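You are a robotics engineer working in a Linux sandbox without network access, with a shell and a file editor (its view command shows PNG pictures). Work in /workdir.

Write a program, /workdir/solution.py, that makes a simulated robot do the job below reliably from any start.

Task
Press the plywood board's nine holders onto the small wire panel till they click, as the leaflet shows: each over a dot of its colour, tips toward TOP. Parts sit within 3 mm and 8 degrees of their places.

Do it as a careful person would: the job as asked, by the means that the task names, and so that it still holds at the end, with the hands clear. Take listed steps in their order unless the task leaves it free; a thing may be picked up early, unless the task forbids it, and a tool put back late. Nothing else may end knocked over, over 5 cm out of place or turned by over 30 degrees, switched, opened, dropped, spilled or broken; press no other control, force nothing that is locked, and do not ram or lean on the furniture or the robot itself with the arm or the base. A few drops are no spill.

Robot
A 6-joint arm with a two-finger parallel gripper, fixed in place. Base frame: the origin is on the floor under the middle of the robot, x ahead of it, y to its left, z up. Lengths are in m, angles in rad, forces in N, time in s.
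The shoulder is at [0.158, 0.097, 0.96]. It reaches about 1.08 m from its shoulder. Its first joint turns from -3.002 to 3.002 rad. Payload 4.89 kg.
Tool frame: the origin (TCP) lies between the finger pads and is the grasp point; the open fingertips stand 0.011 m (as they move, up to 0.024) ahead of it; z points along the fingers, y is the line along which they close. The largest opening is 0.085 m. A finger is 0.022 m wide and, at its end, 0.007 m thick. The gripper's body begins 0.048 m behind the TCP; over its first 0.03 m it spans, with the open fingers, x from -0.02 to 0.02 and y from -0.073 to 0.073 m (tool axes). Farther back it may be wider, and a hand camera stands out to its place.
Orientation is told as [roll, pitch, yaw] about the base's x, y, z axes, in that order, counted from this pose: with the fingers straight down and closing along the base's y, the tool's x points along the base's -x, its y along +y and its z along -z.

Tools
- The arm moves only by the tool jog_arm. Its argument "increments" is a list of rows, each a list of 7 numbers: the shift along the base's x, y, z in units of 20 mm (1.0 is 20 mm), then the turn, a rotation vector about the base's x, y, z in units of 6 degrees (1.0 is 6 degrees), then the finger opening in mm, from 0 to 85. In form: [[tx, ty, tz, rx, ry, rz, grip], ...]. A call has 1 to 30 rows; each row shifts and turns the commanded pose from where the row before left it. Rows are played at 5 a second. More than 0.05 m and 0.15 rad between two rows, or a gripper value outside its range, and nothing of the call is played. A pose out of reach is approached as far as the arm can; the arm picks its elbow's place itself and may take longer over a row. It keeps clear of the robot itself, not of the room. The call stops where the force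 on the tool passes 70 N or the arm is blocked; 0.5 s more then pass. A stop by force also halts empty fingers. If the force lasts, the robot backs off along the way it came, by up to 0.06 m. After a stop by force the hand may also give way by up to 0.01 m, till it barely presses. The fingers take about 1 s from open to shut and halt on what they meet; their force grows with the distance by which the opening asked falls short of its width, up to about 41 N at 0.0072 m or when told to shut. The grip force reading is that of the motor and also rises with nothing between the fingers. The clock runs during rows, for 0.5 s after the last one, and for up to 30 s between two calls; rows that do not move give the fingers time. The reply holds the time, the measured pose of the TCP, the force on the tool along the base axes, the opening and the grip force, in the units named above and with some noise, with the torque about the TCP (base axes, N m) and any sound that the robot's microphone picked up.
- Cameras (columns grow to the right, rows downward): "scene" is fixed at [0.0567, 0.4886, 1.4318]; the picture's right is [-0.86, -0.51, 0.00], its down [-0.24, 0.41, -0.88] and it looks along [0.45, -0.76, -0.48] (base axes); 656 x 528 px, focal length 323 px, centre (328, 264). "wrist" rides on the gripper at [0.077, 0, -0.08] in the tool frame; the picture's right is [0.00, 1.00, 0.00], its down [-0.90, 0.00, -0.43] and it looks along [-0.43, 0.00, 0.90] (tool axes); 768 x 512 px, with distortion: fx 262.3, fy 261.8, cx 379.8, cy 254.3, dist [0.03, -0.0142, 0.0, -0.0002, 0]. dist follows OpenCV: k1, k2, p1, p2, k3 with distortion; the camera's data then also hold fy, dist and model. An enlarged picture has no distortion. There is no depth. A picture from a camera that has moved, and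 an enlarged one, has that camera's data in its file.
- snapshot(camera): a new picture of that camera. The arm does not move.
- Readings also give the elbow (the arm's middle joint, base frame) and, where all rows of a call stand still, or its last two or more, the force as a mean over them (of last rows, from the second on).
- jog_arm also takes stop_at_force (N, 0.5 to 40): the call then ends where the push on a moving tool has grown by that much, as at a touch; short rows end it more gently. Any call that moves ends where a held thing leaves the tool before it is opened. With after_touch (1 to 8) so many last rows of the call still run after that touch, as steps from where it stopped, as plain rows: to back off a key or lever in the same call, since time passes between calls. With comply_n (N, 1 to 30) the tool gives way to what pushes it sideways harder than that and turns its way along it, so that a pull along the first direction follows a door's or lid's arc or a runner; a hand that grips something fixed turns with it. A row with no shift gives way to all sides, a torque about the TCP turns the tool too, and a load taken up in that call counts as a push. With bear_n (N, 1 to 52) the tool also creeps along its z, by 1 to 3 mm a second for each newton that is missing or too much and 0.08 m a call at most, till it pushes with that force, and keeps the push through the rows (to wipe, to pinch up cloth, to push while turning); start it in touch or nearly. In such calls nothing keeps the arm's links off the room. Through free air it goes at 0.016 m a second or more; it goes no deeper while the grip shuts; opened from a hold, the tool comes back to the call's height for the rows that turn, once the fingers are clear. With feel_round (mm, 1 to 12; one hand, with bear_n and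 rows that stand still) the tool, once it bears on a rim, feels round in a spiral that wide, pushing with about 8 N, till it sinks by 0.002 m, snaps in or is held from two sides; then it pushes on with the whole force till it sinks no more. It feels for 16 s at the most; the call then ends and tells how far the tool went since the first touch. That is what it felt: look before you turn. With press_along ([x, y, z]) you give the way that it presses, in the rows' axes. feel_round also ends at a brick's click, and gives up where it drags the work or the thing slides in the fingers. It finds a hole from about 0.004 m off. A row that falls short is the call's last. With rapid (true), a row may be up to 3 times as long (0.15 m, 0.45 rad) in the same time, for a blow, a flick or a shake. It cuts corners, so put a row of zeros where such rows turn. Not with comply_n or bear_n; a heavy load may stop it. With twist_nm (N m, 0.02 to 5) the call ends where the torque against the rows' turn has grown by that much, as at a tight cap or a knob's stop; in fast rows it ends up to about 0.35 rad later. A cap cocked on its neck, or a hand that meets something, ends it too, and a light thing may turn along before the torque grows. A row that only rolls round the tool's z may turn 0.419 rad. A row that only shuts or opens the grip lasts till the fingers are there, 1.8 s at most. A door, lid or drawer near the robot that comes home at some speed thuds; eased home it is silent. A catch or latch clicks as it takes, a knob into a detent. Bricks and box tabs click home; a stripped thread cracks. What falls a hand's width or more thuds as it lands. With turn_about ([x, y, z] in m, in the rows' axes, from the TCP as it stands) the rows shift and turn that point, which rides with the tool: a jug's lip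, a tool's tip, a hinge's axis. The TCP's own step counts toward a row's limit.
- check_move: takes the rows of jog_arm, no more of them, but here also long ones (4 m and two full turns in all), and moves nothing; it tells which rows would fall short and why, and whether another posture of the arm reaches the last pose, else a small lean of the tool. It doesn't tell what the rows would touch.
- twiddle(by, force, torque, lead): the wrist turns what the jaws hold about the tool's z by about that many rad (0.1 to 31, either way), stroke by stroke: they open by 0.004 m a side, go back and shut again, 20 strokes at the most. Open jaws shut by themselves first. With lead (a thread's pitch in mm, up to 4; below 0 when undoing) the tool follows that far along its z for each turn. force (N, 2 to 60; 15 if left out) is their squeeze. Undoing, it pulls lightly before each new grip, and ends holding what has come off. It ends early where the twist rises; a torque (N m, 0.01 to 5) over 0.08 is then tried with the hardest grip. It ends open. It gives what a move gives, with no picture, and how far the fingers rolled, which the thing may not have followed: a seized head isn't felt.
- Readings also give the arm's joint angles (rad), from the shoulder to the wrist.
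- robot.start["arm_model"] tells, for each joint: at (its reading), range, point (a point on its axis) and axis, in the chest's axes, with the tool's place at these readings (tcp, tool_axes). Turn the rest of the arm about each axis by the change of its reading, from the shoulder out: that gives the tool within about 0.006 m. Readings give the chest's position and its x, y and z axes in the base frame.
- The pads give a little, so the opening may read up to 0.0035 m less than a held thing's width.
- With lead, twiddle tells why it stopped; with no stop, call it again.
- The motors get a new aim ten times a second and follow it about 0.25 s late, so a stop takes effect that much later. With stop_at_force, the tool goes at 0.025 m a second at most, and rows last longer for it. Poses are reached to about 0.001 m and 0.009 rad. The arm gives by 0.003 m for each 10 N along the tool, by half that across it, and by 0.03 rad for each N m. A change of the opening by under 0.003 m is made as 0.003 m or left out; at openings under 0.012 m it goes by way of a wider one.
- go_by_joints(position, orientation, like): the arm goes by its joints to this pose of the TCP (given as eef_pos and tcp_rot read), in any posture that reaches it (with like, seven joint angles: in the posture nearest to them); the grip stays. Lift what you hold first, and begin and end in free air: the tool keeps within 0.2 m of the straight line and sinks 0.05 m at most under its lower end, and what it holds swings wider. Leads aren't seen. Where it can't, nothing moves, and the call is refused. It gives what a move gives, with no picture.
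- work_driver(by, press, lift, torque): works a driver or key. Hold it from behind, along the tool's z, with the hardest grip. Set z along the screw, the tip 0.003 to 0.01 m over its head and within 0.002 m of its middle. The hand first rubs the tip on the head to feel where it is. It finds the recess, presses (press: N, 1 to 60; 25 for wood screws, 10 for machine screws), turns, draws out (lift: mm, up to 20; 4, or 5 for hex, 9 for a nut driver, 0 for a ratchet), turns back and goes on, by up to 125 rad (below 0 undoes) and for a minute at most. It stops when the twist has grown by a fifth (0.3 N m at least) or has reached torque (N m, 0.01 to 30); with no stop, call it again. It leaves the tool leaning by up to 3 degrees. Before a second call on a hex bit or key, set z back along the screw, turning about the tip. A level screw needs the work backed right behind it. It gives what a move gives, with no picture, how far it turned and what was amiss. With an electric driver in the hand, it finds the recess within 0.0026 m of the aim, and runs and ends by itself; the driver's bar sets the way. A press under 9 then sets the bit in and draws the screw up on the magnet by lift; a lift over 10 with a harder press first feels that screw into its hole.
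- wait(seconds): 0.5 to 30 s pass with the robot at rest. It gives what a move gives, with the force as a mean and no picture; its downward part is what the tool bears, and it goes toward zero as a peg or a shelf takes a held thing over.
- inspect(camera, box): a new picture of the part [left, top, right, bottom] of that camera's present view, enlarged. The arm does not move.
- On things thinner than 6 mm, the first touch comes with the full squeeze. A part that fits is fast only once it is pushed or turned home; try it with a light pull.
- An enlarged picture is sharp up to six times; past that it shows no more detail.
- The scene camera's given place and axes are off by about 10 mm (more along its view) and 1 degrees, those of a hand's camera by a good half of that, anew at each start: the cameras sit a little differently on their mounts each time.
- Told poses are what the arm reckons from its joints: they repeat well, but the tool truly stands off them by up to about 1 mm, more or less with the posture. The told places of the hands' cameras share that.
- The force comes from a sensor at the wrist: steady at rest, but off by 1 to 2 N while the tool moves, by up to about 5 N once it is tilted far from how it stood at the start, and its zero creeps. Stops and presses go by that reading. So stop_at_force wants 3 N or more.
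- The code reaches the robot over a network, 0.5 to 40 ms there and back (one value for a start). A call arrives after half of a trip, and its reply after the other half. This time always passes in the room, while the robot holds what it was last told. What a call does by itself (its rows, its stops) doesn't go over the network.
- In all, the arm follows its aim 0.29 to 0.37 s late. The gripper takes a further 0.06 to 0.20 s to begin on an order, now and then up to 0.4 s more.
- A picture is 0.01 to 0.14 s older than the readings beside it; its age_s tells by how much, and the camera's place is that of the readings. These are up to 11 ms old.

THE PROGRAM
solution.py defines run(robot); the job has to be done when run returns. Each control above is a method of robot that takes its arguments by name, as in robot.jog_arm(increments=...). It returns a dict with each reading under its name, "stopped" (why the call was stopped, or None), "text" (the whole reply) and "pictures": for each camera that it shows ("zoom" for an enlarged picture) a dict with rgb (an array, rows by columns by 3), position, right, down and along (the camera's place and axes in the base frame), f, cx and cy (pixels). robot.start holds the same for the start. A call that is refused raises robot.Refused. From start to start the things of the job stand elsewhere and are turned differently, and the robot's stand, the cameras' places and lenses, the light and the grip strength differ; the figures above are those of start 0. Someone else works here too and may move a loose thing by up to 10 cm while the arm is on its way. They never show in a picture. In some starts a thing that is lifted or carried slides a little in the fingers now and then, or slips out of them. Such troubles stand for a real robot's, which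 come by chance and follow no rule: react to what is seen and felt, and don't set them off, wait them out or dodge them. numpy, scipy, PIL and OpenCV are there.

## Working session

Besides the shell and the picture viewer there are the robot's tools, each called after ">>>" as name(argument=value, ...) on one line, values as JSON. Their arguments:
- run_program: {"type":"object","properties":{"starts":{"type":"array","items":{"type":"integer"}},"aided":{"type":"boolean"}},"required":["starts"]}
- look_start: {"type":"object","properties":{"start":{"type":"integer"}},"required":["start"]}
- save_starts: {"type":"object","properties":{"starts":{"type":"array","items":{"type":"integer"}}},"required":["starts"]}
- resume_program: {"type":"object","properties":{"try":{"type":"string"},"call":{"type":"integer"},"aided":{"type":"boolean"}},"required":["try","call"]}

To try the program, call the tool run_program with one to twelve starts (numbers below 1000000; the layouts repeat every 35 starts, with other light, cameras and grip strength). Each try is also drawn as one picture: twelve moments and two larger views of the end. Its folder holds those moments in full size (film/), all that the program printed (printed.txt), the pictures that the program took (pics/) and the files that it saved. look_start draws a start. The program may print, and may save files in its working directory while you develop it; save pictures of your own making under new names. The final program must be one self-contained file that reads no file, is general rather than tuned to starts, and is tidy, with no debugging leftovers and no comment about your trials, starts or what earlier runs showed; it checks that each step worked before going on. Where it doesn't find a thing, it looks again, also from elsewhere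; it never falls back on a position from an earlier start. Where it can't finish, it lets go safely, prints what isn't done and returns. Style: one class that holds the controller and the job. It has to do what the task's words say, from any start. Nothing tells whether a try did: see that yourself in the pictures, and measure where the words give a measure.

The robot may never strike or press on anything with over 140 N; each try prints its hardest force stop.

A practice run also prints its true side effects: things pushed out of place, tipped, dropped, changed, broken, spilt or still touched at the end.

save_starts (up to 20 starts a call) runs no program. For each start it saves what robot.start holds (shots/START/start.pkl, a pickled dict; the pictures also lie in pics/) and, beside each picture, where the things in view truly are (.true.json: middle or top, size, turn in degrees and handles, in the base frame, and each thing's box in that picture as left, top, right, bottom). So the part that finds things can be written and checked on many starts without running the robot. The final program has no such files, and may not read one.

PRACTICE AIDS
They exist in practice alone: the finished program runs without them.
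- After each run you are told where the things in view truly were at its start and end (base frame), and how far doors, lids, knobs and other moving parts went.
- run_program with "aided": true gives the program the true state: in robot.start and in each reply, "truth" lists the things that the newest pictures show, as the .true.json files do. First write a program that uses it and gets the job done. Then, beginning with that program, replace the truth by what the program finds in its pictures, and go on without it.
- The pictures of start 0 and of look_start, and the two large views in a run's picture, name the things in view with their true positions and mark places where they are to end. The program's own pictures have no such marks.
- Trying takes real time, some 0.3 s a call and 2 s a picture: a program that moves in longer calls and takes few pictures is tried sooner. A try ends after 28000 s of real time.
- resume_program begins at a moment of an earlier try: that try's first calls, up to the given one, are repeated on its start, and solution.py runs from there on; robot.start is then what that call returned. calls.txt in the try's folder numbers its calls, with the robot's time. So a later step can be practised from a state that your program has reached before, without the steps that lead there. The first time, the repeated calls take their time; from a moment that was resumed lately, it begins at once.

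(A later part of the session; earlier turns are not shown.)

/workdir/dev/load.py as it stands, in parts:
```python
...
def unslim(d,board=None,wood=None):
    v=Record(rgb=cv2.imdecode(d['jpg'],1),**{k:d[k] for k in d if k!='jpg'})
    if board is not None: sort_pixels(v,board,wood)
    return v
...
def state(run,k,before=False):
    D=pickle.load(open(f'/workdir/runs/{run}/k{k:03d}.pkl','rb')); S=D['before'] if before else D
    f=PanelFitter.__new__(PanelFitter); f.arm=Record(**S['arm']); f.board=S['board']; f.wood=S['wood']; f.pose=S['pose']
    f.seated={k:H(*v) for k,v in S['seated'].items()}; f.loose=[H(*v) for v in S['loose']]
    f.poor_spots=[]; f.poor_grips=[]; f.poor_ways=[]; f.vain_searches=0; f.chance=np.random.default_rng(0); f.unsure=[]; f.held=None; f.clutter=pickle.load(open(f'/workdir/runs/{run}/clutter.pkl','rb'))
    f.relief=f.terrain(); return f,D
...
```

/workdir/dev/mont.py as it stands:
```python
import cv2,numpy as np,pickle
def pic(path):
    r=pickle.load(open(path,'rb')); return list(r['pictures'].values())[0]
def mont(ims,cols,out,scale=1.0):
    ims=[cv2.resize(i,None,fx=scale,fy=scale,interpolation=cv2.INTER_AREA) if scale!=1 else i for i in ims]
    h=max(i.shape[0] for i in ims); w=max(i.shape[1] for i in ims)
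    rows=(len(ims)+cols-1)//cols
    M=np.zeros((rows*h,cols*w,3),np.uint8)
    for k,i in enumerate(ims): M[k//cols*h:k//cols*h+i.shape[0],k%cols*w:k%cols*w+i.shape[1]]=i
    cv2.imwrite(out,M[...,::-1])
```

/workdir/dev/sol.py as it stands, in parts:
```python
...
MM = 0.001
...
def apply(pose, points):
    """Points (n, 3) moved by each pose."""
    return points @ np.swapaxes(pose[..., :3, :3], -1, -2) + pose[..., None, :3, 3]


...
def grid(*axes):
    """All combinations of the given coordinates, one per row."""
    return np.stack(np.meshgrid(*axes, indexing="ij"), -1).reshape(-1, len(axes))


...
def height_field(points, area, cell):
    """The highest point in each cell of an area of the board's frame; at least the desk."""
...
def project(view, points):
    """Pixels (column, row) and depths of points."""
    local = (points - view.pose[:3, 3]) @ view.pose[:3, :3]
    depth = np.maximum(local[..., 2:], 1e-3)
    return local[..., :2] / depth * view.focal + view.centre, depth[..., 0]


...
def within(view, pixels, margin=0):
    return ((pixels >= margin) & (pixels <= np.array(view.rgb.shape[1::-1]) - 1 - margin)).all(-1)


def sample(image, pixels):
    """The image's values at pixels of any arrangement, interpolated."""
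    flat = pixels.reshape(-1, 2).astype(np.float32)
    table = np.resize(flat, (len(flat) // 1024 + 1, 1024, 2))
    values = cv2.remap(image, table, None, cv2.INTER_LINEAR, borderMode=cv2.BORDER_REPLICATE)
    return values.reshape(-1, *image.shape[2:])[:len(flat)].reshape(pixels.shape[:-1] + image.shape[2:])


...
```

```bash
cd /workdir; cat dev/src/70_control.py
```

```text
# ---------------------------------------------------------------- the controller and the job

class Setback(Exception):
    """A step did not go as planned."""


class PanelFitter:
    """Moves the arm, keeps track of the things on the desk, and fits the holders."""

    def __init__(self, robot):
        self.robot = robot
        self.arm = arm_measures(robot.start)
        self.clicked = False
        self.pops = []
        self.zero = np.zeros(3)
        self.note(robot.start)
        self.opening = WIDE_OPEN
        self.lens = robot.start["pictures"]["wrist"]
        self.mount = inverse(self.pose) @ self.camera_pose(self.lens)
        self.mount_error = np.eye(4)
        self.board = None
        self.relief = None
        self.clutter = np.zeros((0, 3))
        self.wood = None
        self.loose = []
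        self.seated = {}
        self.held = None
        self.unsure = []
        self.looked = []
        self.swings = cycle(np.array([0, 25, -25, 12, -35, 35, -12]) * DEG)
        self.chance = np.random.default_rng(0)
        self.poor_spots = []
        self.poor_grips = []
        self.poor_ways = []
        self.vain_searches = 0

    # ------------------------------------------------------------ moving

    def note(self, reply):
        """Keep the readings of a reply."""
        self.reply = reply
        self.pose = frame(reply["eef_pos"], Rotation.from_euler("xyz", reply["tcp_rot"]).as_matrix() @ HAND_DOWN)
        self.gap = reply["finger_gap"]
        heard = reply.get("heard", "")
        self.clicked |= "snap" in heard or "click" in heard
        if "pop" in heard:
            self.pops.append(self.pose[:3, 3])

    def increments(self, poses):
        """The rows that take the tool through these poses."""
        rows = []
        for before, after in zip([self.pose, *poses], poses):
            shift, twist = difference(before, after)
            rows.append([*map(float, shift / (20 * MM)), *map(float, twist / (6 * DEG)), self.opening / MM])
        return rows

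    def meets_itself(self, poses):
        """Whether the arm would meet the robot's own body on its way through these poses."""
        some = poses[::-(len(poses) // 30 + 1)][::-1]
        return "robot's body" in self.robot.check_move(increments=self.increments(some))["text"]

    def play(self, poses, opening=None, **options):
        """Send the tool through these poses, one row each; return why it stopped, if it did."""
        self.opening = self.opening if opening is None else float(np.clip(opening, 0, WIDE_OPEN))
        rows = self.increments(poses)
        for first in range(0, len(rows), 30):
            self.note(self.robot.jog_arm(increments=rows[first:first + 30], **options))
            if self.held and (self.gap < 2.5 * MM or "left the tool" in (self.reply["stopped"] or "")):
                self.lose_holder()
            if self.reply["stopped"]:
                return self.reply["stopped"]
        return None

    def lose_holder(self):
        """Note where the held holder fell, and rise from there."""
        holder, self.held = self.held, None
        below = middle_of(holder.shape, self.pose @ holder.in_hand)
        self.unsure.append(np.r_[below[:2], self.board[2, 3] + 10 * MM])
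        self.slide(HOVER * UP)
        if self.gap > 2.5 * MM:  # the fingers have caught it again
            self.held, holder.width = holder, self.gap
        raise Setback(f"the {NAMES[holder.colour]} slipped out of the fingers")

    def slide(self, offset, step=10 * MM, opening=None, **options):
        """Shift the tool along a straight line."""
        count = max(1, int(np.ceil(np.linalg.norm(offset) / step)))
        return self.play(shifted(self.pose, np.outer(np.arange(1, count + 1) / count, offset)), opening, **options)

    def settle(self, goal):
        """Take out what is left of the error after a move in free air."""
        for _ in range(2):
            shift, twist = difference(self.pose, goal)
            if np.linalg.norm(shift) > 0.15 * MM or np.linalg.norm(twist) > 0.15 * DEG:
                self.play([*glide(self.arm, self.pose, goal, 5 * MM, 0.05), goal, goal])

    def feel_to(self, position, force=4.0):
        """Go straight toward a position until something is touched; return how far short the tool ended."""
        self.slide(position - self.pose[:3, 3], step=3 * MM, stop_at_force=force)
        return np.linalg.norm(position - self.pose[:3, 3])

    def set_fingers(self, opening):
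        self.play([self.pose] * 3, opening)

    def clearance(self, poses, opening, terrain=None, spare=0.1):
        """For each pose: 0 if it is out of reach or hits something, else 1 to 3 by the fingers' room."""
        terrain = terrain or self.relief
        reachable, _, arm_points = posture(self.arm, poses, spare)
        grade = np.where(reachable, 3, 0)
        if terrain is None:
            return grade
        to_board = inverse(self.board)
        local, opening = to_board @ poses, np.broadcast_to(opening, len(poses))
        checks = [(terrain.arm, lambda k: apply(to_board, arm_points[k])),
                  (terrain.links, lambda k: apply(local[k], on_both_fingers(LINK_POINTS, opening[k]))),
                  (terrain.body, lambda k: apply(local[k], BODY_POINTS))]
        for field, points in checks:
            left = np.flatnonzero(grade)
            grade[left[headroom(field, points(left)).min(1) < 0]] = 0
        left = np.flatnonzero(grade)
        fingers = apply(local[left], on_both_fingers(FINGER_POINTS, opening[left]))
        grade[left] = sum(headroom(field, fingers).min(1) > 0 for field in terrain.fingers)
        return grade

    def route(self, goal):
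        """Rows of a free way to the goal, going higher or nearer the robot if need be; or None."""
        step, turn_step = (25 * MM, 0.11) if self.held else (42 * MM, 0.135)
        inward = -unit((self.pose[:3, 3] + goal[:3, 3] - 2 * self.arm.shoulder) * [1, 1, 0])
        level = max(self.pose[2, 3], goal[2, 3])
        ways = [[goal]]
        detours = [(0, 0), (0, 15), (0, 30), (0, 45), (0, 70), (60, 50), (60, 120), (150, 100), (200, 250)]
        for back, rise in np.array(detours) * MM:
            ways.append([shifted(end, inward * back + UP * (level + rise - end[2, 3]))
                         for end in (self.pose, goal)] + [goal])
        for stops in ways:
            legs = list(zip([self.pose, *stops], stops))
            dense = np.concatenate([glide(self.arm, a, b, 8 * MM, 0.06) for a, b in legs])
            away = np.minimum(*(np.linalg.norm(dense[:, :3, 3] - end[:3, 3], axis=1) for end in (self.pose, goal)))
            lowered = shifted(dense, -UP * np.minimum(away / 2, 12 * MM)[:, None])
            free = self.clearance(lowered, max(self.opening, self.gap), spare=-0.03) > 0
            if self.held and self.relief:
                carried = apply(inverse(self.board) @ lowered @ self.held.in_hand, self.held.shape.corners)
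                free &= headroom(self.relief.links, carried).min(1) > 0
            free |= (abs(dense - self.pose)[:, :2].max((1, 2)) < 3 * MM) & (dense[:, 2, 3] > self.pose[2, 3] - MM)
            if free.all() and posture(self.arm, dense, 0.0)[0].all():
                rows = [row for a, b in legs for row in (*glide(self.arm, a, b, step, turn_step), b)]
                if not self.meets_itself(rows):
                    return rows[:-1]
        return None

    def travel(self, *goals):
        """Go to the first of some poses in free air to which there is a free way."""
        rows = next(filter(None, map(self.route, goals)), None)
        if rows is None:
            raise Setback("no free way")
        stopped = self.play(rows)
        shift, twist = difference(self.pose, rows[-1])
        if stopped or np.linalg.norm(shift) > 4 * MM or np.linalg.norm(twist) > 2 * DEG:
            raise Setback(f"the arm fell short: {stopped}")

    # ------------------------------------------------------------ looking

    @staticmethod
    def camera_pose(picture):
        axes = np.array([picture["right"], picture["down"], picture["along"]]).T
        return frame(picture["position"], Rotation.from_matrix(axes).as_matrix())

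    def picture(self, target=None, zoom=1.0):
        """A view from the hand camera, enlarged around the target."""
        size = np.array(self.lens["rgb"].shape[1::-1])
        middle = size / 2
        if target is not None:
            camera = Record(pose=self.pose @ self.mount @ self.mount_error, focal=self.lens["f"],
                            centre=np.array([self.lens["cx"], self.lens["cy"]]))
            middle = np.clip(project(camera, target)[0], size / zoom / 2, size - size / zoom / 2)
        area = [int(round(v)) for v in (*(middle - size / zoom / 2), *(middle + size / zoom / 2))]
        shot = self.robot.inspect(camera="wrist", box=area)["pictures"]["zoom"]
        told = self.camera_pose(shot)
        return Record(rgb=np.asarray(shot["rgb"])[..., :3], told=told, pose=told @ self.mount_error,
                      focal=shot["f"], centre=np.array([shot["cx"], shot["cy"]]) - 0.5,
                      tool=self.pose, gap=self.gap)

    def go_to_view(self, target, offset, raised=10 * DEG, rolls=np.arange(-180, 180, 15) * DEG):
        """Bring the camera to target + offset, or as near to that as it can go.

        The target appears `raised` above the picture's middle, where no finger hides it.
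        """
        inward = -unit((target - self.arm.shoulder) * [1, 1, 0])
        distance, poses, costs = np.linalg.norm(offset), [], []
        for back, more in grid(np.arange(0, 0.9, 0.1), [0.0, 0.15, 0.3]):
            away = unit(offset / distance + back * inward + more * UP)
            right = unit(np.cross(self.board[:3, 0] * -1.0, away))
            right = np.cross(away, right)
            axes = np.stack([right, np.cross(-away, right), -away], -1)
            cameras = frame(target + away * distance * (1 + more), axes) @ spin(rolls)
            poses.append(cameras @ frame(axes=turn([-raised, 0, 0])) @ inverse(self.mount @ self.mount_error))
            costs.append(np.full(len(rolls), 8 * back + 10 * more))
        poses, costs = np.concatenate(poses), np.concatenate(costs)
        costs += 0.5 * np.linalg.norm(posture(self.arm, poses)[1] - posture(self.arm, self.pose)[1], axis=1)
        costs[self.clearance(shifted(poses, -15 * MM * UP), self.opening) * posture(self.arm, poses)[0] == 0] = np.inf
        self.travel(*poses[np.argsort(costs)[:min(16, np.isfinite(costs).sum())]])

    def on_board(self, x, y, z=0.0):
        return apply(self.board, np.array([[x, y, z]]))[0]

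    def look_from(self, target, offset, zoom, **options):
        """A view of the target from an offset along the board's axes."""
        self.go_to_view(target, self.board[:3, :3] @ offset, **options)
        return self.picture(target, zoom)

    # ------------------------------------------------------------ getting to know the desk

    def find_board(self):
        """Raise the hand, swing it clear of the robot's mast, and pan it until its camera sees the panel."""
        outward = self.pose[:3, 3] - self.arm.shoulder
        heading = np.clip(np.arctan2(outward[1], outward[0]), -65 * DEG, 65 * DEG)
        lookouts = [frame(self.arm.shoulder) @ spin(heading + pan * DEG)
                    @ frame([radius, 0.0, 0.35], turn([0, -10 * DEG, 0]) @ HAND_DOWN)
                    for radius in (0.5, 0.62) for pan in (0, -35, 35, -70, 70, -105, 105)]
        self.slide(UP * max(0.0, 0.33 - outward[2]), step=40 * MM)
        self.play(glide(self.arm, self.pose, lookouts[0], 40 * MM, 0.13))
        for lookout in lookouts:
            try:
                self.travel(lookout)
            except Setback:
                continue
            self.board = find_panel(self.picture())
            if self.board is not None:
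                return
        raise Setback("the wire panel is nowhere to be seen")

    def calibrate_camera(self):
        """Look at the dots from several sides to learn the camera's true mount and the board's pose."""
        sightings = []
        for offset, roll in (((0, -0.06, 0.24), 0), ((-0.14, -0.06, 0.21), -60), ((0, -0.16, 0.2), 0),
                             ((0.12, -0.08, 0.22), 60), ((0.1, -0.04, 0.23), 0), ((-0.1, -0.1, 0.22), 0)):
            try:
                view = self.look_from(self.on_board(0, 0), offset, 2, rolls=(roll + np.arange(-30, 31, 15)) * DEG)
            except Setback:
                continue
            board = find_panel(view)
            if board is not None:
                sightings.append((view, *dot_centres(view, board)))
        if sum(len(places) >= 5 for _, places, _ in sightings) < 3:
            raise Setback("the panel's dots can't be made out")
        self.mount_error, self.board, _ = calibrate(sightings, self.board)
        for view, _, _ in sightings:
            view.pose = view.told @ self.mount_error
        sightings = [(view, *dot_centres(view, self.board)) for view, _, _ in sightings]
        self.mount_error, self.board, _ = calibrate(sightings, self.board)
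        self.wood = wood_tint([view for view, _, _ in sightings], self.board)

    def side_by_side(self, x):
        """Three views of the desk from high up, for depth."""
        views = [self.look_from(self.on_board(x, 0.12), [0, -0.3, 0.42], 1, rolls=np.array([0, -10, 10]) * DEG)]
        for _ in range(2):
            self.slide(self.pose[:3, 1] * 35 * MM, step=35 * MM)
            views.append(self.picture())
        return views

    def learn_desk(self):
        """Find the board, calibrate the camera, and map what stands around the board."""
        self.find_board()
        triples = [self.side_by_side(x) for x in (0.28, -0.2)]
        self.relief = relief(np.vstack([BOARD_POINTS, *(tall_things(views, self.board) for views in triples)]))
        self.calibrate_camera()
        for view in sum(triples, []):
            view.pose = view.told @ self.mount_error
        self.clutter = np.vstack([tall_things(views, self.board) for views in triples])
        self.relief = self.terrain()
        views = self.survey()
        self.clutter = np.vstack([self.clutter, low_things(views, self.board, self.loose)])
        self.relief = self.terrain()

    # ------------------------------------------------------------ keeping track of the holders

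    def neighbours(self, *without):
        """All known holders but these."""
        return [other for other in [*self.loose, *self.seated.values()] if all(other is not h for h in without)]

    def terrain(self, *without):
        """The relief of the board, the things around it and the holders."""
        to_board = inverse(self.board)
        holders = [apply(to_board @ other.pose, other.shape.surface) for other in self.neighbours(*without)]
        return relief(np.vstack([BOARD_POINTS, self.clutter, *holders]))

    def sorted_view(self, target, zoom):
        view = self.picture(target, zoom)
        sort_pixels(view, self.board, self.wood)
        return view

    def views_from(self, stations, zoom, **options):
        """Views from those of the (target, offset) stations that the camera can get to."""
        views = []
        for target, offset in stations:
            try:
                self.go_to_view(target, self.board[:3, :3] @ offset, **options)
                views.append(self.sorted_view(target, zoom))
            except Setback:
                continue
        if len(views) < 2:
            raise Setback("too few places to look from")
        return views

    def missing(self, colour):
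        return sum(step[0] == colour for step in LEAFLET) - sum(h.colour == colour for h in self.neighbours())

    def take_stock(self, found, sure=np.inf):
        """Add holders to the loose ones: as many as the leaflet has, and more only with sure support."""
        for holder in sorted(found, key=lambda h: -h.score):
            if self.missing(holder.colour) > 0 or holder.support > sure:
                self.loose.append(holder)
        self.relief = self.terrain()

    def survey(self):
        """Look over the whole board for the loose holders; look closer at doubtful ones if some are missing.

        After each search in vain the next one is wider and made from other places.
        """
        wider = 1 + 0.08 * self.vain_searches
        stations = wider * np.array([(x, 0.09) for x in (-0.3, -0.1, 0.1, 0.28)]
                                    + [(x, -0.14) for x in (0.33, 0.1, -0.1, -0.33)])
        views = self.views_from([(self.on_board(0.85 * x, 0.02), [0.15 * x, y - 0.02, 0.26]) for x, y in stations],
                                1.5, raised=20 * DEG, rolls=np.r_[-10:11:10, 170:191:10] * DEG)
        found, doubtful = find_holders(views, self.board, wider * SEARCH_AREA, list(self.seated.values()))
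        self.loose = []
        self.take_stock(found)
        places = [middle_of(h.shape, h.pose) for h in doubtful]
        outside = np.maximum(abs(apply(inverse(self.board), np.reshape(places, (-1, 3)))[:, :2]) - [0.32, 0.13], 0)
        for k in np.argsort([10 * gap.max() - h.score for gap, h in zip(outside, doubtful)])[:12]:
            if self.missing(doubtful[k].colour) > 0 and outside[k].max() < 0.08 + 0.02 * self.vain_searches:
                self.look_closely(places[k])
        return views

    def look_closely(self, place):
        """Renew what is known of the loose holders around a place."""
        self.looked.append(place)
        offsets = np.array([(0.1, -0.07, 0.15), (-0.11, -0.04, 0.15), (0, 0.03, 0.19)]) @ turn(next(self.swings) * UP)
        views = self.views_from([(place, offset) for offset in offsets], 2.6, raised=14 * DEG)
        centre = apply(inverse(self.board), place[None])[0, :2]

        def near(holder):
            return np.linalg.norm(middle_of(holder.shape, holder.pose) - place) < 50 * MM

        self.loose = [holder for holder in self.loose if not near(holder)]
        found = find_holders(views, self.board, centre + [[-0.075], [0.075]], self.neighbours(), thorough=True)[0]
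        for holder in list(self.loose):
            if any(distance_to(holder, middle_of(new.shape, new.pose)) < 6 * MM and new.colour == holder.colour
                   for new in found):
                self.loose = [other for other in self.loose if other is not holder]
        self.take_stock(found, sure=0.7)
```

```bash
cd /workdir; cat dev/src/90_job.py; cat dev/load.py; cat dev/t_lane.py
```

```text
    # ------------------------------------------------------------ the job

    def park(self):
        """Put the held holder down on the plywood, in whatever way its grip allows."""
        holder = self.held
        holder.pose, grip = self.pose @ holder.in_hand, inverse(holder.in_hand)
        try:
            for rest in holder.shape.rests:
                place = self.set_down_pose(holder, rest, grip, holder.width, self.relief)
                if place is not None:
                    return self.put_down(place)
        except Setback as setback:
            print(setback)
        if self.held:
            self.put_down_by_touch()

    def put_down_by_touch(self):
        """Lower the held holder over the roomiest spot till something touches, and let go."""
        spots, room = free_spots(self.relief)
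        spots = apply(self.board, spots[np.argsort(-room)[:60]])
        overhead = np.array([frame(spot + 0.11 * UP) @ spin(roll) @ frame(axes=HAND_DOWN)
                             for spot in spots for roll in np.arange(4) * np.pi / 2])
        goals = overhead[self.clearance(shifted(overhead, -0.07 * UP), self.held.width) > 0]
        if len(goals):
            self.travel(goals[0])
        self.feel_to(np.r_[self.pose[:2, 3], self.board[2, 3]], 3.0)
        holder = self.let_go()
        self.unsure.append(np.r_[holder.pose[:2, 3], self.board[2, 3] + 10 * MM])

    def strays(self):
        """The loose holders that lie on the panel."""
        places = [apply(inverse(self.board) @ holder.pose, holder.shape.middle[None])[0] for holder in self.loose]
        return [holder for holder, place in zip(self.loose, places) if (abs(place[:2]) < [0.15, 0.075]).all()]

    def wanted(self, step):
        """The holders to deal with for a step: any that lie on the panel, else those of its colour."""
        return self.strays() or [holder for holder in self.loose if holder.colour == LEAFLET[step][0]]

    def choose_move(self, step):
        """A move for a wanted holder; if none is easy, one that makes room for it."""
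        wanted = [(holder, step if holder.colour == LEAFLET[step][0] else None) for holder in self.wanted(step)]
        moves = [self.plan(holder, aim, self.terrain(holder)) for holder, aim in wanted]
        if not any(moves) and len(self.poor_ways) % 3 < 2:
            moves += [self.plan_push(holder) for holder in self.strays()]
        easy = 11.0 if self.strays() else 6.0  # a holder hardly slides on the wires
        if all(move is None or move.cost > easy for move in moves):
            for holder, aim in wanted:
                moves.append(self.plan_drag(holder, aim))
                for other in self.loose:
                    if other is not holder and distance_to(other, middle_of(holder.shape, holder.pose)) < 60 * MM:
                        after = self.plan(holder, aim, self.terrain(holder, other))
                        move = after and self.plan(other, None, self.terrain(other))
                        if move:
                            move.cost += after.cost
                            moves.append(move)
        return min(filter(None, moves), key=lambda move: move.cost, default=None)

    def look_for_lost(self):
        """Look where a holder may have gone; while one is missing, from other sides too, and then everywhere."""
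        while self.unsure:
            place = self.unsure.pop()
            self.look_closely(place)
            if len(self.neighbours()) < len(LEAFLET):
                self.look_closely(place)
            if len(self.neighbours()) < len(LEAFLET) and not self.unsure:
                self.survey()

    def next_move(self, step):
        """Choose a move, having looked closely at the holder that it is for."""
        colour = LEAFLET[step][0]
        for _ in range(6):
            if not self.wanted(step):
                self.survey()
            move, wanted = self.choose_move(step), self.wanted(step)
            self.vain_searches = 0 if wanted else self.vain_searches + 1
            if not wanted:
                raise Setback(f"no {NAMES[colour]} is to be seen")
            places = [middle_of(holder.shape, holder.pose) for holder in ([move.holder] if move else wanted)]
            unseen = [place for place in places if all(np.linalg.norm(place - old) > 30 * MM for old in self.looked)]
            if move and not unseen:
                return move
            if not unseen:
                break
            self.look_closely(unseen[0])
        raise Setback(f"there is no way to grip the {NAMES[colour]}")

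    def advance(self, step):
        """Make one move toward getting a step done."""
        if self.held:
            return self.park()
        self.looked = []
        self.look_for_lost()
        if self.pops and not self.strays():
            return self.mend_pops()
        self.attempt(self.press_in_place, step)
        if step in self.seated:
            return
        move = self.next_move(step)
        if move.kind == "drag":
            return self.drag(move)
        if move.kind == "push":
            return self.push(move)
        self.pick_up(move)
        if move.kind == "seat":
            return self.press_home(move.place, step)
        if move.kind == "park":
            return self.park()
        self.put_down(move.place)
        if move.place[2, 2] < 0.9:
            self.poor_spots.append(apply(inverse(self.board), move.place[None, :3, 3])[0])

    def attempt(self, action, *arguments):
        """Do something; say so if it goes wrong, or if its pictures show too little to compute with."""
        try:
            action(*arguments)
        except (Setback, self.robot.Refused, ValueError, IndexError, cv2.error) as trouble:
            print(f"Setback: {trouble}")

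    def open_steps(self):
        return [step for step in range(len(LEAFLET)) if step not in self.seated]

    def work_on(self, step):
        """Make moves toward a step for as long as it is the leaflet's first open one, within reason."""
        self.poor_spots, self.poor_grips, self.poor_ways = [], [], []
        for _ in range(20):
            if self.open_steps()[:1] == [step] and self.vain_searches < 5:
                self.attempt(self.advance, step)

    def check_again(self, step):
        """Look at a fitted holder once more."""
        self.go_to_view(self.on_board(*DOTS[step]), self.board[:3, :3] @ [0, -0.05, 0.2], raised=14 * DEG)
        self.check_seat(step)

    def press_again(self, step):
        """Press once more on a fitted holder, if it still stands straight on its crossing."""
        self.check_again(step)
        self.press_on_top(self.seated[step])
        self.check_seat(step)

    def mend_pops(self):
        """See to the fitted holders near which something was heard to pop out."""
        pops, self.pops = np.reshape(self.pops, (-1, 3)), []
        for step, holder in sorted(self.seated.items()):
            if (np.linalg.norm((pops - holder.pose[:3, 3])[:, :2], axis=1) < 70 * MM).any():
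                self.attempt(self.press_again, step)

    def stand_clear(self):
        """End with nothing in the hand and the hand above everything."""
        if self.held:
            self.attempt(self.park)
        if self.held:
            self.feel_to(np.r_[self.pose[:2, 3], self.board[2, 3]], 3.0)
            self.let_go()
        if self.board is not None:
            self.slide(max(self.board[2, 3] + 0.15 - self.pose[2, 3], 0.0) * UP)

    def do_job(self):
        for _ in range(3):
            if self.wood is None:
                self.attempt(self.learn_desk)
        rounds = Counter()
        while self.wood is not None and self.open_steps() and rounds[self.open_steps()[0]] < 3:
            step = self.open_steps()[0]
            rounds[step] += 1
            self.work_on(step)
            if not self.open_steps():
                self.mend_pops()
            if not self.open_steps():
                for step in range(len(LEAFLET)):
                    self.attempt(self.check_again, step)
        self.attempt(self.stand_clear)
        undone = ", ".join(f"{step + 1} ({NAMES[LEAFLET[step][0]]})" for step in self.open_steps())
        print(f"Not done: step {undone}." if undone else "All nine holders are pressed home.")


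def run(robot):
    PanelFitter(robot).do_job()
import sys; sys.path.insert(0,'/workdir/dev')
from sol import *
from mont import *
import glob,time,pickle
def load(i):
    return pickle.load(open(sorted(glob.glob(f'/workdir/runs/*_start{i}/data.pkl'))[-1],'rb'))
COL={v:k for k,v in NAMES.items()}
np.set_printoptions(precision=2,suppress=True,linewidth=200)
def overlay(v,hs,board,size=240,others=()):
    im=v.rgb.copy()
    for h in hs:
        for u in project(v,visible_edges(h.shape,h.pose,v,board,others)[0])[0]: cv2.circle(im,tuple((u*16).astype(int)),12,(255,0,255) if h.colour!='orange' else (0,255,255),-1,shift=4)
    if size is None: return im
    c=project(v,apply(hs[0].pose,hs[0].shape.middle[None])[0])[0]
    return cv2.getRectSubPix(im,(size,size),tuple(map(float,c)))
def offline(i):
    R=pickle.load(open('/tmp/fits0.pkl','rb'))+pickle.load(open('/tmp/fits6.pkl','rb'))
    D=load(i); f=PanelFitter.__new__(PanelFitter); f.arm=D['arm']; f.board=D['board']; f.seated={}; f.poor_spots=[]; f.held=None
    f.clutter=np.vstack(pickle.load(open(f'/tmp/clutter{i}.pkl','rb'))); f.loose=[Record(colour=c,shape=holder_shape(c),pose=p) for j,c,p in R if j==i]
    f.relief=f.terrain(); return f
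def tell(f,m):
    if m is None: return 'NONE'
    if m.kind=='drag': return 'DRAG way %s c%.2f lean %d'%((m.way@f.board[:3,:3]*1e3).round(),m.cost,np.degrees(lean(m.tool)))
    if m.kind=='park': return 'PARK c%.2f m%.2f lean %d'%(m.cost,m.mark,np.degrees(lean(m.holder.pose@m.grip)))
    h=m.holder; kind='SEAT' if m.kind=='seat' else 'stand' if m.place[2,2]>.9 else 'lay'
    return '%s c%.2f m%.2f ax%s w%.0f o%.0f lean %d>%d'%(kind,m.cost,m.mark,'xyz'[abs(m.grip[:3,1]).argmax()],m.width*1e3,m.opening*1e3,np.degrees(lean(h.pose@m.grip)),np.degrees(lean(m.place@m.grip)))+(' tip%.1f'%((m.grip[2,3]-tip_reach(m.width))*1e3) if m.kind=='seat' else ' at%s'%(apply(inverse(f.board),m.place[None,:3,3])[0,:2]*1e3).astype(int))
def unslim(d,board=None,wood=None):
    v=Record(rgb=cv2.imdecode(d['jpg'],1),**{k:d[k] for k in d if k!='jpg'})
    if board is not None: sort_pixels(v,board,wood)
    return v
def H(c,p): return Record(colour=c,shape=holder_shape(c),pose=p,score=1.5)
def state(run,k,before=False):
    D=pickle.load(open(f'/workdir/runs/{run}/k{k:03d}.pkl','rb')); S=D['before'] if before else D
    f=PanelFitter.__new__(PanelFitter); f.arm=Record(**S['arm']); f.board=S['board']; f.wood=S['wood']; f.pose=S['pose']
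    f.seated={k:H(*v) for k,v in S['seated'].items()}; f.loose=[H(*v) for v in S['loose']]
    f.poor_spots=[]; f.poor_grips=[]; f.poor_ways=[]; f.vain_searches=0; f.chance=np.random.default_rng(0); f.unsure=[]; f.held=None; f.clutter=pickle.load(open(f'/workdir/runs/{run}/clutter.pkl','rb'))
    f.relief=f.terrain(); return f,D
def mm(f,p): return (apply(inverse(f.board),np.reshape(p,(1,3)))[0]*1e3).round(1)
from load import *
import sys
rng=np.random.default_rng(int(sys.argv[2])); run=sys.argv[1]
f,D=state(run,0); f.loose=[]; f.seated={}
if len(sys.argv)>4: c=f.clutter; f.clutter=c[~((c[:,0]>-.33)&(c[:,0]<-.185)&(c[:,1]<.2))]
def settle(shape,rest,x,y,a):
    p=frame([x,y,0])@spin(a)@shifted(rest,-middle_of(shape,rest)*[1,1,0])
    g=headroom(BARE_BOARD,apply(p,shape.edges)); return shifted(p,-g.min()*UP)
for n in range(int(sys.argv[3])):
    c=list(NAMES)[n%5]; shape=holder_shape(c)
    while True:
        p=settle(shape,shape.rests[rng.integers(1,5)],rng.uniform(-.3,-.16),rng.uniform(.11,.13),rng.uniform(-np.pi,np.pi))
        if apply(p,shape.edges)[:,2].min()<-.0085: break
    h=H(c,f.board@p); f.loose=[h]; f.relief=f.terrain(); step=[s[0] for s in LEAFLET].index(c); t=time.time()
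    m=f.choose_move(step); z=p[:3,2]
    print(c,mm(f,middle_of(shape,h.pose)).round(),round(np.degrees(np.arctan2(z[1],z[0]))),tell(f,m)[:44],'%.0fs'%(time.time()-t),flush=True)
```

```bash
cd /workdir/dev; export OMP_NUM_THREADS=1 PYTHONPATH=.:$PYTHONPATH; cat x_debug.py | head -90; cat mont.py; cat src/30_hand.py | sed -n 1,142p
```

```text
import pickle,time,functools,builtins,traceback
np.set_printoptions(precision=2,suppress=True,linewidth=200)
DBG=Record(n=0,k=0,log=open('log.txt','w'),calls=0,summary=[],f=None)
def L(*a): builtins.print(*a,file=DBG.log,flush=True)
def print(*a):
    L('!!',*a); DBG.summary.append('!%s@%d'%(' '.join(map(str,a)).split(': ')[-1][-26:],DBG.calls))
def _mm(f,p): return (apply(inverse(f.board),np.reshape(p,(1,3)))[0]*1e3).round(1)
def _h(f,h):
    z=(inverse(f.board)@h.pose)[:3,2]
    return '%s%s el%d az%d s%.2f'%(h.colour,_mm(f,middle_of(h.shape,h.pose)).round().astype(int),np.degrees(np.arcsin(np.clip(z[2],-1,1))),np.degrees(np.arctan2(z[1],z[0])),getattr(h,'score',0))
def _tell(f,m):
    if m is None: return 'NONE'
    if m.kind in ('drag','push'): return m.kind.upper()+' %s way %s c%.2f lean %d'%(_h(f,m.holder),(m.way@f.board[:3,:3]*1e3).round(),m.cost,np.degrees(lean(m.tool)))
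    if m.kind=='park': return 'PARKMOVE %s c%.2f m%.2f lean %d'%(_h(f,m.holder),m.cost,m.mark,np.degrees(lean(m.holder.pose@m.grip)))
    h=m.holder; kind='SEAT' if m.kind=='seat' else 'stand' if m.place[2,2]>.9 else 'lay'
    return '%s %s c%.2f m%.2f ax%s w%.0f o%.0f lean %d>%d'%(kind,_h(f,h),m.cost,m.mark,'xyz'[abs(m.grip[:3,1]).argmax()],m.width*1e3,m.opening*1e3,np.degrees(lean(h.pose@m.grip)),np.degrees(lean(m.place@m.grip)))+(' tip%.1f'%((m.grip[2,3]-tip_reach(m.width))*1e3) if m.kind=='seat' else ' at%s'%_mm(f,m.place[:3,3])[:2].astype(int))
def _wrap(name,after=None,before=None):
    g=getattr(PanelFitter,name)
    def w(self,*a,**k):
        DBG.f=self
        if before: before(self,*a,**k)
        r=g(self,*a,**k)
        if after: after(self,r,*a,**k)
        return r
    setattr(PanelFitter,name,w)
def _draw(f,v,hs):
    im=v.rgb.copy()
    for shape,pose in hs:
        for u in project(v,visible_edges(shape,pose,v,f.board,[])[0])[0]: cv2.circle(im,tuple((u*16).astype(int)),14,(255,0,255),-1,shift=4)
    return im[...,::-1]
def _shot(view,holder,pose,r,held):
    f=DBG.f; shape=holder.shape
    R=f.pose[:3,:3]; d=(middle_of(shape,r.pose)-middle_of(shape,pose))@R*1e3; w=np.degrees(difference(pose,r.pose)[1]@R)
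    L('   sight#%d %s x1 sup %.2f d'%(DBG.n,'held' if held else 'free',r.support),d.round(1),w.round(1),'gap %.1f'%(f.gap*1e3),'SLID' if held and apart(shape,pose,r.pose)>2.5e-3 else '')
    if held and apart(shape,pose,r.pose)>2.5e-3: DBG.summary.append('~')
    cv2.imwrite('d%03d.jpg'%DBG.n,_draw(f,view,[(shape,r.pose)]))
    pickle.dump(dict(view=_slim(view),pose=pose,seen=r.pose,held=held,colour=holder.colour,board=f.board,wood=f.wood),open('d%03d.pkl'%DBG.n,'wb')); DBG.n+=1
_s0,_s1,_s2=sight,sight_in_hand,sight_wires
def sight(view,board,holder,pose,*a,**k):
    r=_s0(view,board,holder,pose,*a,**k)
    if not DBG.f.held: _shot(view,holder,pose,r,False)
    return r
def sight_in_hand(view,board,holder):
    r=_s1(view,board,holder); _shot(view,holder,view.tool@holder.in_hand,r,True); return r
def sight_wires(view,board,hs,c):
    r=_s2(view,board,hs,c); L('   wires %.2f'%r[1],((apply(inverse(board)@r[0],c[None])[0]-c)*1e3).round(1)); return r
def _slim(v): return dict(jpg=cv2.imencode('.jpg',v.rgb,[1,97])[1],**{k:getattr(v,k) for k in ('pose','focal','centre','tool','gap')})
def _state(f): return dict(board=f.board,arm=vars(f.arm),wood=f.wood,loose=[(h.colour,h.pose) for h in f.loose],seated={k:(h.colour,h.pose) for k,h in f.seated.items()},pose=f.pose)
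def _views(f,r,*a,**k): DBG.views=r; DBG.before=_state(f)
def _looked(f,r,place=None,*a,**k):
    vs=DBG.views
    L('  %s#%d call %d'%('look' if place is not None else 'SURVEY',DBG.k,DBG.calls),'' if place is None else _mm(f,place).round(),len(vs),'views:',' | '.join(_h(f,h) for h in f.loose if place is None or np.linalg.norm(middle_of(h.shape,h.pose)-place)<.08))
    if vs: cv2.imwrite('k%03d.jpg'%DBG.k,np.hstack([_draw(f,v,[(h.shape,h.pose) for h in f.loose]) for v in vs]))
    pickle.dump(dict(views=[_slim(v) for v in vs],place=place,before=DBG.before,**_state(f)),open('k%03d.pkl'%DBG.k,'wb')); DBG.k+=1
def _pick(f,m):
    L(' t%.0f call %d'%(f.reply['clock'],DBG.calls),_tell(f,m)); DBG.summary.append(m.holder.colour[:3]+('D' if m.kind=='drag' else 'K' if m.kind=='push' else 'P' if m.kind=='park' else 'S' if m.kind=='seat' else 'u' if m.place[2,2]>.9 else 'l'))
def _load(f,r,force,*a,**k):
    L('   load',force,'F',(np.array(f.reply['wrist_force'])-f.zero).round(1),'at',(_mm(f,(f.pose@f.held.in_hand if f.held else f.pose)[:3,3])-DOTS[DBG.step]*1e3).round(1),f.clicked,'gap %.1f'%(f.gap*1e3))
def _note(f,r,reply):
    if reply.get('stopped') and 'as was asked' not in reply['stopped']: L('   STOP call',DBG.calls,reply['stopped'],'gap %.1f'%(f.gap*1e3),np.round(reply['wrist_force'],1))
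    if reply.get('heard') not in (None,'snap'): L('   HEARD',reply['heard'])
_wrap('views_from',_views); _wrap('look_closely',_looked); _wrap('pick_up',None,_pick); _wrap('drag',None,_pick); _wrap('push',None,_pick); _wrap('press_on_top',None,lambda f,h: print('TOP PRESS')); _wrap('load_to',_load); _wrap('note',_note)
_wrap('survey',lambda f,r,*a,**k:(setattr(DBG,'views',r),_looked(f,r)))
_wrap('advance',None,lambda f,step,*a,**k:(setattr(DBG,'step',step),L('STEP',step+1,'call',DBG.calls)))
_wrap('plan',lambda f,r,h,*a,**k: L('    plan NONE',_h(f,h)) if r is None else None)
_wrap('learn_desk',lambda f,r: pickle.dump(f.clutter.astype(np.float32),open('clutter.pkl','wb')))
_wrap('sits_at',lambda f,r,*a: None if r else print('DOUBT'))
def _wo(f,r):
    if r: a,b=[inverse(f.board)@p@f.held.in_hand for p in (f.pose,r[11])]; L('   WAY',((middle_of(f.held.shape,b)-middle_of(f.held.shape,a))*1e3).round(),np.degrees(difference(a,b)[1]).round()); DBG.summary.append('W')
_wrap('way_out',_wo)
_wrap('park',None,lambda f: print('PARK')); _wrap('put_down_by_touch',None,lambda f: print('BY TOUCH'))
_wrap('feel_to',lambda f,r,p,*a,**k: L('   feel short %.1f'%(r*1e3),((f.pose[:3,3]-p)*1e3).round(1),'F',np.round(f.reply['wrist_force'],1),'stop' if f.reply['stopped'] else ''))
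class _Count:
    def __init__(s,r): s.r=r; s.start=r.start; s.Refused=r.Refused
    def __getattr__(s,n):
        g=getattr(s.r,n)
        def w(*a,**k): DBG.calls+=1; return g(*a,**k)
        return w
_run=run
def run(robot):
    t=time.time()
    try: _run(_Count(robot))
    except Exception: L(traceback.format_exc()); DBG.summary.append('CRASH '+traceback.format_exc().strip().split(chr(10))[-1][-80:])
    builtins.print('seated',len(DBG.f.seated),'real %.0f'%(time.time()-t),'calls',DBG.calls,'rss',__import__('resource').getrusage(0).ru_maxrss//1024,' '.join(DBG.summary).replace('slipped out of the fingers','slip')[-600:])

def _attempt(self,action,*a):
    DBG.f=self
    def g(*a):
        try: action(*a)
        except (ValueError,IndexError,cv2.error): L(traceback.format_exc()); DBG.summary.append('BUG'); raise
import cv2,numpy as np,pickle
def pic(path):
    r=pickle.load(open(path,'rb')); return list(r['pictures'].values())[0]
def mont(ims,cols,out,scale=1.0):
    ims=[cv2.resize(i,None,fx=scale,fy=scale,interpolation=cv2.INTER_AREA) if scale!=1 else i for i in ims]
    h=max(i.shape[0] for i in ims); w=max(i.shape[1] for i in ims)
    rows=(len(ims)+cols-1)//cols
    M=np.zeros((rows*h,cols*w,3),np.uint8)
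    for k,i in enumerate(ims): M[k//cols*h:k//cols*h+i.shape[0],k%cols*w:k%cols*w+i.shape[1]]=i
    cv2.imwrite(out,M[...,::-1])

# ---------------------------------------------------------------- the hand and the arm

PAD_HALF_WIDTH = 11 * MM
WIDE_OPEN = 85 * MM
HAND_DOWN = np.diag([-1.0, 1.0, -1.0])
HEADINGS = (-2.0, 2.15)  # beyond these the arm meets the mast on the robot's pedestal


def tip_reach(opening):
    """How far the fingertips stand ahead of the TCP: they swing on links of 57.5 mm."""
    return np.sqrt((57.5 * MM) ** 2 - (opening / 2 - 5.5 * MM) ** 2) - 33 * MM


# A finger's boxes have y counted from its pad's face and z from its tip.
FINGER_BOXES = [box(-11, 11, 0, 7.5, -38, 0), box(-8, 8, 7, 14.5, -38, -10)]
LINK_BOXES = [box(-14, 14, 2, 34, -52, -36), box(-19.5, 19.5, 2, 14, -66, -38)]
BODY_BOXES = [box(-20, 20, -73, 73, -80, -48), box(-55, -30, -14, 14, -110, -62),
              box(58, 97, -18, 18, -108, -66), box(35, 60, -8, 8, -118, -90)]
FINGER_POINTS = np.vstack([skin(FINGER_BOXES[0], 2.8 * MM), skin(FINGER_BOXES[1], 4 * MM)])
TIP_POINTS = skin(box(-11, 11, 0, 7.5, 0, 0), 7.5 * MM)
LINK_POINTS = np.vstack([skin(b, 8 * MM) for b in LINK_BOXES])
BODY_POINTS = np.vstack(
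    [skin(b, 14 * MM) for b in BODY_BOXES]
    + [[0.04 * np.cos(a), 0.04 * np.sin(a), -z]
       for a, z in grid(np.arange(16) * np.pi / 8, np.arange(0.08, 0.2, 0.015))])


def on_both_fingers(points, opening):
    """Points of a finger, in the tool's frame, for both fingers at each opening."""
    opening = np.asarray(opening, float)
    right = points + np.stack([0 * opening, opening / 2, tip_reach(opening)], -1)[..., None, :]
    return np.concatenate([right, right * [1, -1, 1]], -2)


def arm_measures(start):
    """Link lengths and joint ranges of the six-joint arm, from the model that it tells."""
    model = start["arm_model"]
    point, across = np.array(model["point"]), np.array(model["axis"][1])

    def length(a, b):
        return np.linalg.norm(np.cross(point[b] - point[a], across))

    to_tcp = np.array(model["tcp"]) - point[5]
    return Record(shoulder=point[0] + start["chest position"], upper=length(1, 3), fore=length(3, 4),
                  side=dot(point[5] - point[0], across), wrist=abs(dot(to_tcp, model["axis"][5])),
                  hand=abs(dot(to_tcp, model["axis"][6])),
                  ranges=np.array([HEADINGS, *(model["range"][k] for k in (1, 3, 4, 5, 6))]))


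def posture(arm, pose, spare=0.1):
    """The elbow-up posture for each tool pose: is it in reach, its angles, points along the arm.

    The angles are the arm's heading, the wrist's pitch and sideways swing, and the hand's roll.
    A pose counts as in reach if the joints have some range to spare.
    """
    x, z = pose[..., :3, 0], pose[..., :3, 2]
    centre = pose[..., :3, 3] - arm.hand * z - arm.shoulder
    spread = np.maximum(np.hypot(centre[..., 0], centre[..., 1]), arm.side)
    heading = np.arctan2(centre[..., 1], centre[..., 0]) - np.arcsin(arm.side / spread)
    ahead = np.stack([np.cos(heading), np.sin(heading), 0 * heading], -1)
    left = np.cross(UP, ahead)
    link = unit(np.cross(z, left))
    wrist = centre - arm.wrist * link
    out, high = dot(wrist, ahead), wrist[..., 2]
    bend = (out ** 2 + high ** 2 - arm.upper ** 2 - arm.fore ** 2) / (2 * arm.upper * arm.fore)
    bend = np.arccos(np.clip(bend, -1, 1))
    lift = np.arctan2(out, high) - np.arctan2(arm.fore * np.sin(bend), arm.upper + arm.fore * np.cos(bend))
    pitch = np.arctan2(-link[..., 2], dot(link, ahead))
    swing = np.arccos(np.clip(dot(z, left), -1, 1))
    roll = np.arctan2(-dot(x, np.cross(z, link)), -dot(x, link))
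    joints = np.stack([heading, lift, bend, lift + bend - pitch, swing, roll], -1)
    reachable = (np.minimum(joints - arm.ranges[:, 0], arm.ranges[:, 1] - joints) > 0.03 + spare).all(-1)
    reachable &= (bend > 0.16 + spare) & (np.sin(swing) > 0.33 + spare) & (spread > 0.29 + spare / 5)
    elbow = arm.upper * (ahead * np.sin(lift)[..., None] + UP * np.cos(lift)[..., None])
    fore_end = wrist - arm.side * left
    points = [centre + 0.04 * z, centre - 0.02 * z, wrist + 0.04 * link, wrist - 0.02 * link,
              wrist - 0.06 * left, fore_end - 0.02 * left]
    points += [fore_end + share * (elbow - fore_end) for share in np.arange(1, 9) / 8]
    return reachable, np.stack([heading, pitch, swing, roll], -1), np.stack(points, -2) + arm.shoulder


def glide(arm, start, goal, step, turn_step):
    """Poses on the straight way from start to goal, the hand turning as its joints allow."""
    first, last = posture(arm, np.stack([start, goal]))[1]
    way = goal[:3, 3] - start[:3, 3]
    for count in range(max(1, int(np.ceil(np.linalg.norm(way) / step))), 500):
        share = np.linspace(0, 1, count + 1)[:, None]
        heading, pitch, swing, roll = (first + share * (last - first)).T[..., None]
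        ahead = np.concatenate([np.cos(heading), np.sin(heading), 0 * heading], -1)
        left = np.cross(UP, ahead)
        link = ahead * np.cos(pitch) - UP * np.sin(pitch)
        z = np.cross(left, link) * np.sin(swing) + left * np.cos(swing)
        x = -link * np.cos(roll) - np.cross(z, link) * np.sin(roll)
        axes = np.stack([x, np.cross(z, x), z], -1)
        if (1 + 2 * np.cos(turn_step) <= (axes[1:] * axes[:-1]).sum((1, 2))).all():
            break
    return frame(start[:3, 3] + share * way, axes)[1:]


# ---------------------------------------------------------------- what is in the way

def height_field(points, area, cell):
    """The highest point in each cell of an area of the board's frame; at least the desk."""
    size = np.round((area[1] - area[0]) / cell).astype(int)
    heights = np.full(size, -BOARD_THICKNESS, np.float32)
    index = np.floor((points[:, :2] - area[0]) / cell).astype(int)
    inside = ((index >= 0) & (index < size)).all(1)
    np.maximum.at(heights, tuple(index[inside].T), points[inside, 2].astype(np.float32))
    return Record(heights=heights, origin=area[0], cell=cell)


def padded(field, radius, squash=1.0):
    """The heights at which the middle of a ball, flattened by a factor, rests on the field."""
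    steps = np.arange(-int(radius / field.cell + 0.5), int(radius / field.cell + 0.5) + 1) * field.cell
    gap = np.maximum(np.hypot(*np.meshgrid(steps, steps)) - field.cell / 2, 0)
    ball = np.sqrt(np.maximum(radius ** 2 - gap ** 2, 0))
    heights = ndimage.grey_dilation(field.heights, footprint=gap < radius, structure=squash * ball)
    return Record(heights=heights, origin=field.origin, cell=field.cell)


def headroom(field, points):
    """How far points of the board's frame stand above the field."""
    index = ((points[..., :2] - field.origin) / field.cell).astype(int)
    index = np.clip(index, 0, np.array(field.heights.shape) - 1)
    return points[..., 2] - field.heights[index[..., 0], index[..., 1]]


def relief(points):
    """Padded height fields for the fingers (three margins), their links, the hand and the arm."""
    near = height_field(points, NEAR_AREA, MM)
    whole = np.array([[-1.0, -0.5], [1.0, 0.7]])
    return Record(bare=near, fingers=[padded(near, r * MM, 0.6) for r in (0.9, 1.8, 3.2)],
                  links=padded(height_field(points, whole, 2.5 * MM), 5 * MM),
                  body=padded(height_field(points, whole, 5 * MM), 11 * MM),
                  arm=padded(height_field(points, whole, 12 * MM), 60 * MM))


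BOARD_POINTS = np.vstack([grid(np.arange(a[0], b[0], 0.9 * MM), np.arange(a[1], b[1], 0.9 * MM), b[2:])
                          for a, b in WOOD + BRACKETS + BORDER + WIRES])
NEAR_AREA = np.array([[-0.5, -0.25], [0.5, 0.3]])
BARE_BOARD = height_field(BOARD_POINTS, NEAR_AREA, MM)
```

```bash
cd /workdir/dev; export OMP_NUM_THREADS=1 PYTHONPATH=.:$PYTHONPATH; cat > t_flat.py <<'E'
from load import *
import sys
f,D=state(sys.argv[1],0)
views=[unslim(v,f.board,f.wood) for v in D['views']]
xs,ys=np.arange(-0.45,0.45,MM),np.arange(0.09,0.25,MM)
P=grid(xs,ys,[-9*MM]); ims=[]
for v in views:
    px=project(v,apply(f.board,P))[0]
    im=sample(v.rgb,px)*within(v,px)[:,None]
    ims.append(np.uint8(im.reshape(len(xs),len(ys),3).transpose(1,0,2)[::-1]))
c=f.clutter; hf=height_field(c,np.array([[-.45,.09],[.45,.25]]),MM).heights
ims.append(np.repeat(np.uint8(np.clip((hf.T[::-1]+.009)*5000,0,255))[...,None],3,2))
mont(ims,1,'/workdir/v/flat.png')
E
python3 t_flat.py 026_start35
```

```text
(no output)
```

View /workdir/v/flat.png

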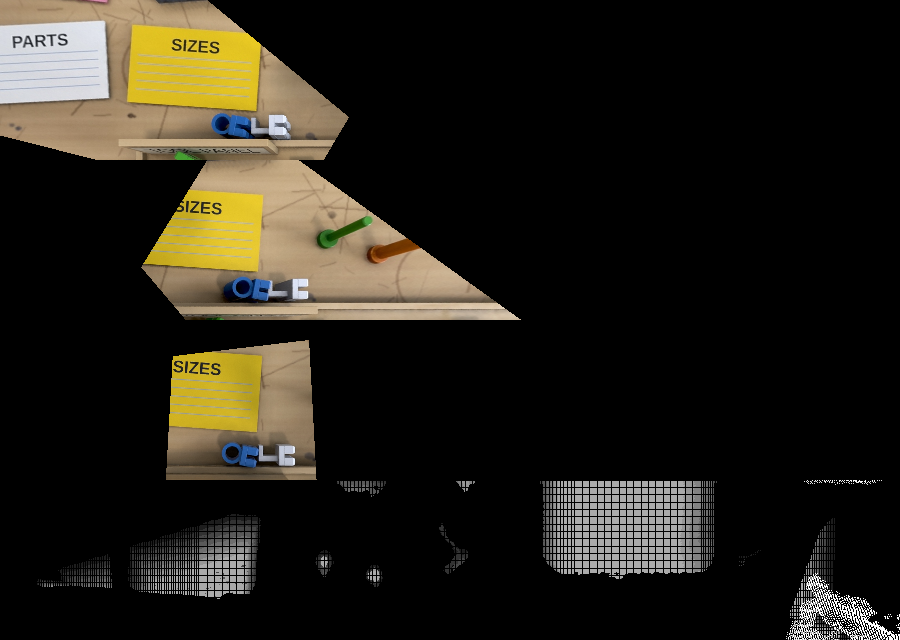

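```bash
cd /workdir/dev; export OMP_NUM_THREADS=1 PYTHONPATH=.:$PYTHONPATH; for r in ../runs/026* ../runs/014*; do echo $r $(grep -m1 -o 'SURVEY#[0-9]*' $r/log.txt); done; sed -i 's/f,D=state(sys.argv\[1\],0)/f,D=state(sys.argv[1],int(sys.argv[2]))/' t_flat.py; python3 t_flat.py 026_start35 $(grep -m1 -o 'SURVEY#[0-9]*' ../runs/026_start35/log.txt | cut -d# -f2)
```

```text
../runs/026_start35 SURVEY#1
../runs/026_start37 SURVEY#0
../runs/026_start39 SURVEY#0
../runs/026_start40
../runs/026_start45 SURVEY#1
../runs/026_start50 SURVEY#0
../runs/014_start10 SURVEY#0
../runs/014_start11 SURVEY#0
../runs/014_start12 SURVEY#0
../runs/014_start13 SURVEY#1
../runs/014_start14 SURVEY#0
../runs/014_start15 SURVEY#0
../runs/014_start16 SURVEY#0
../runs/014_start17 SURVEY#0
../runs/014_start18 SURVEY#0
../runs/014_start19 SURVEY#0
```

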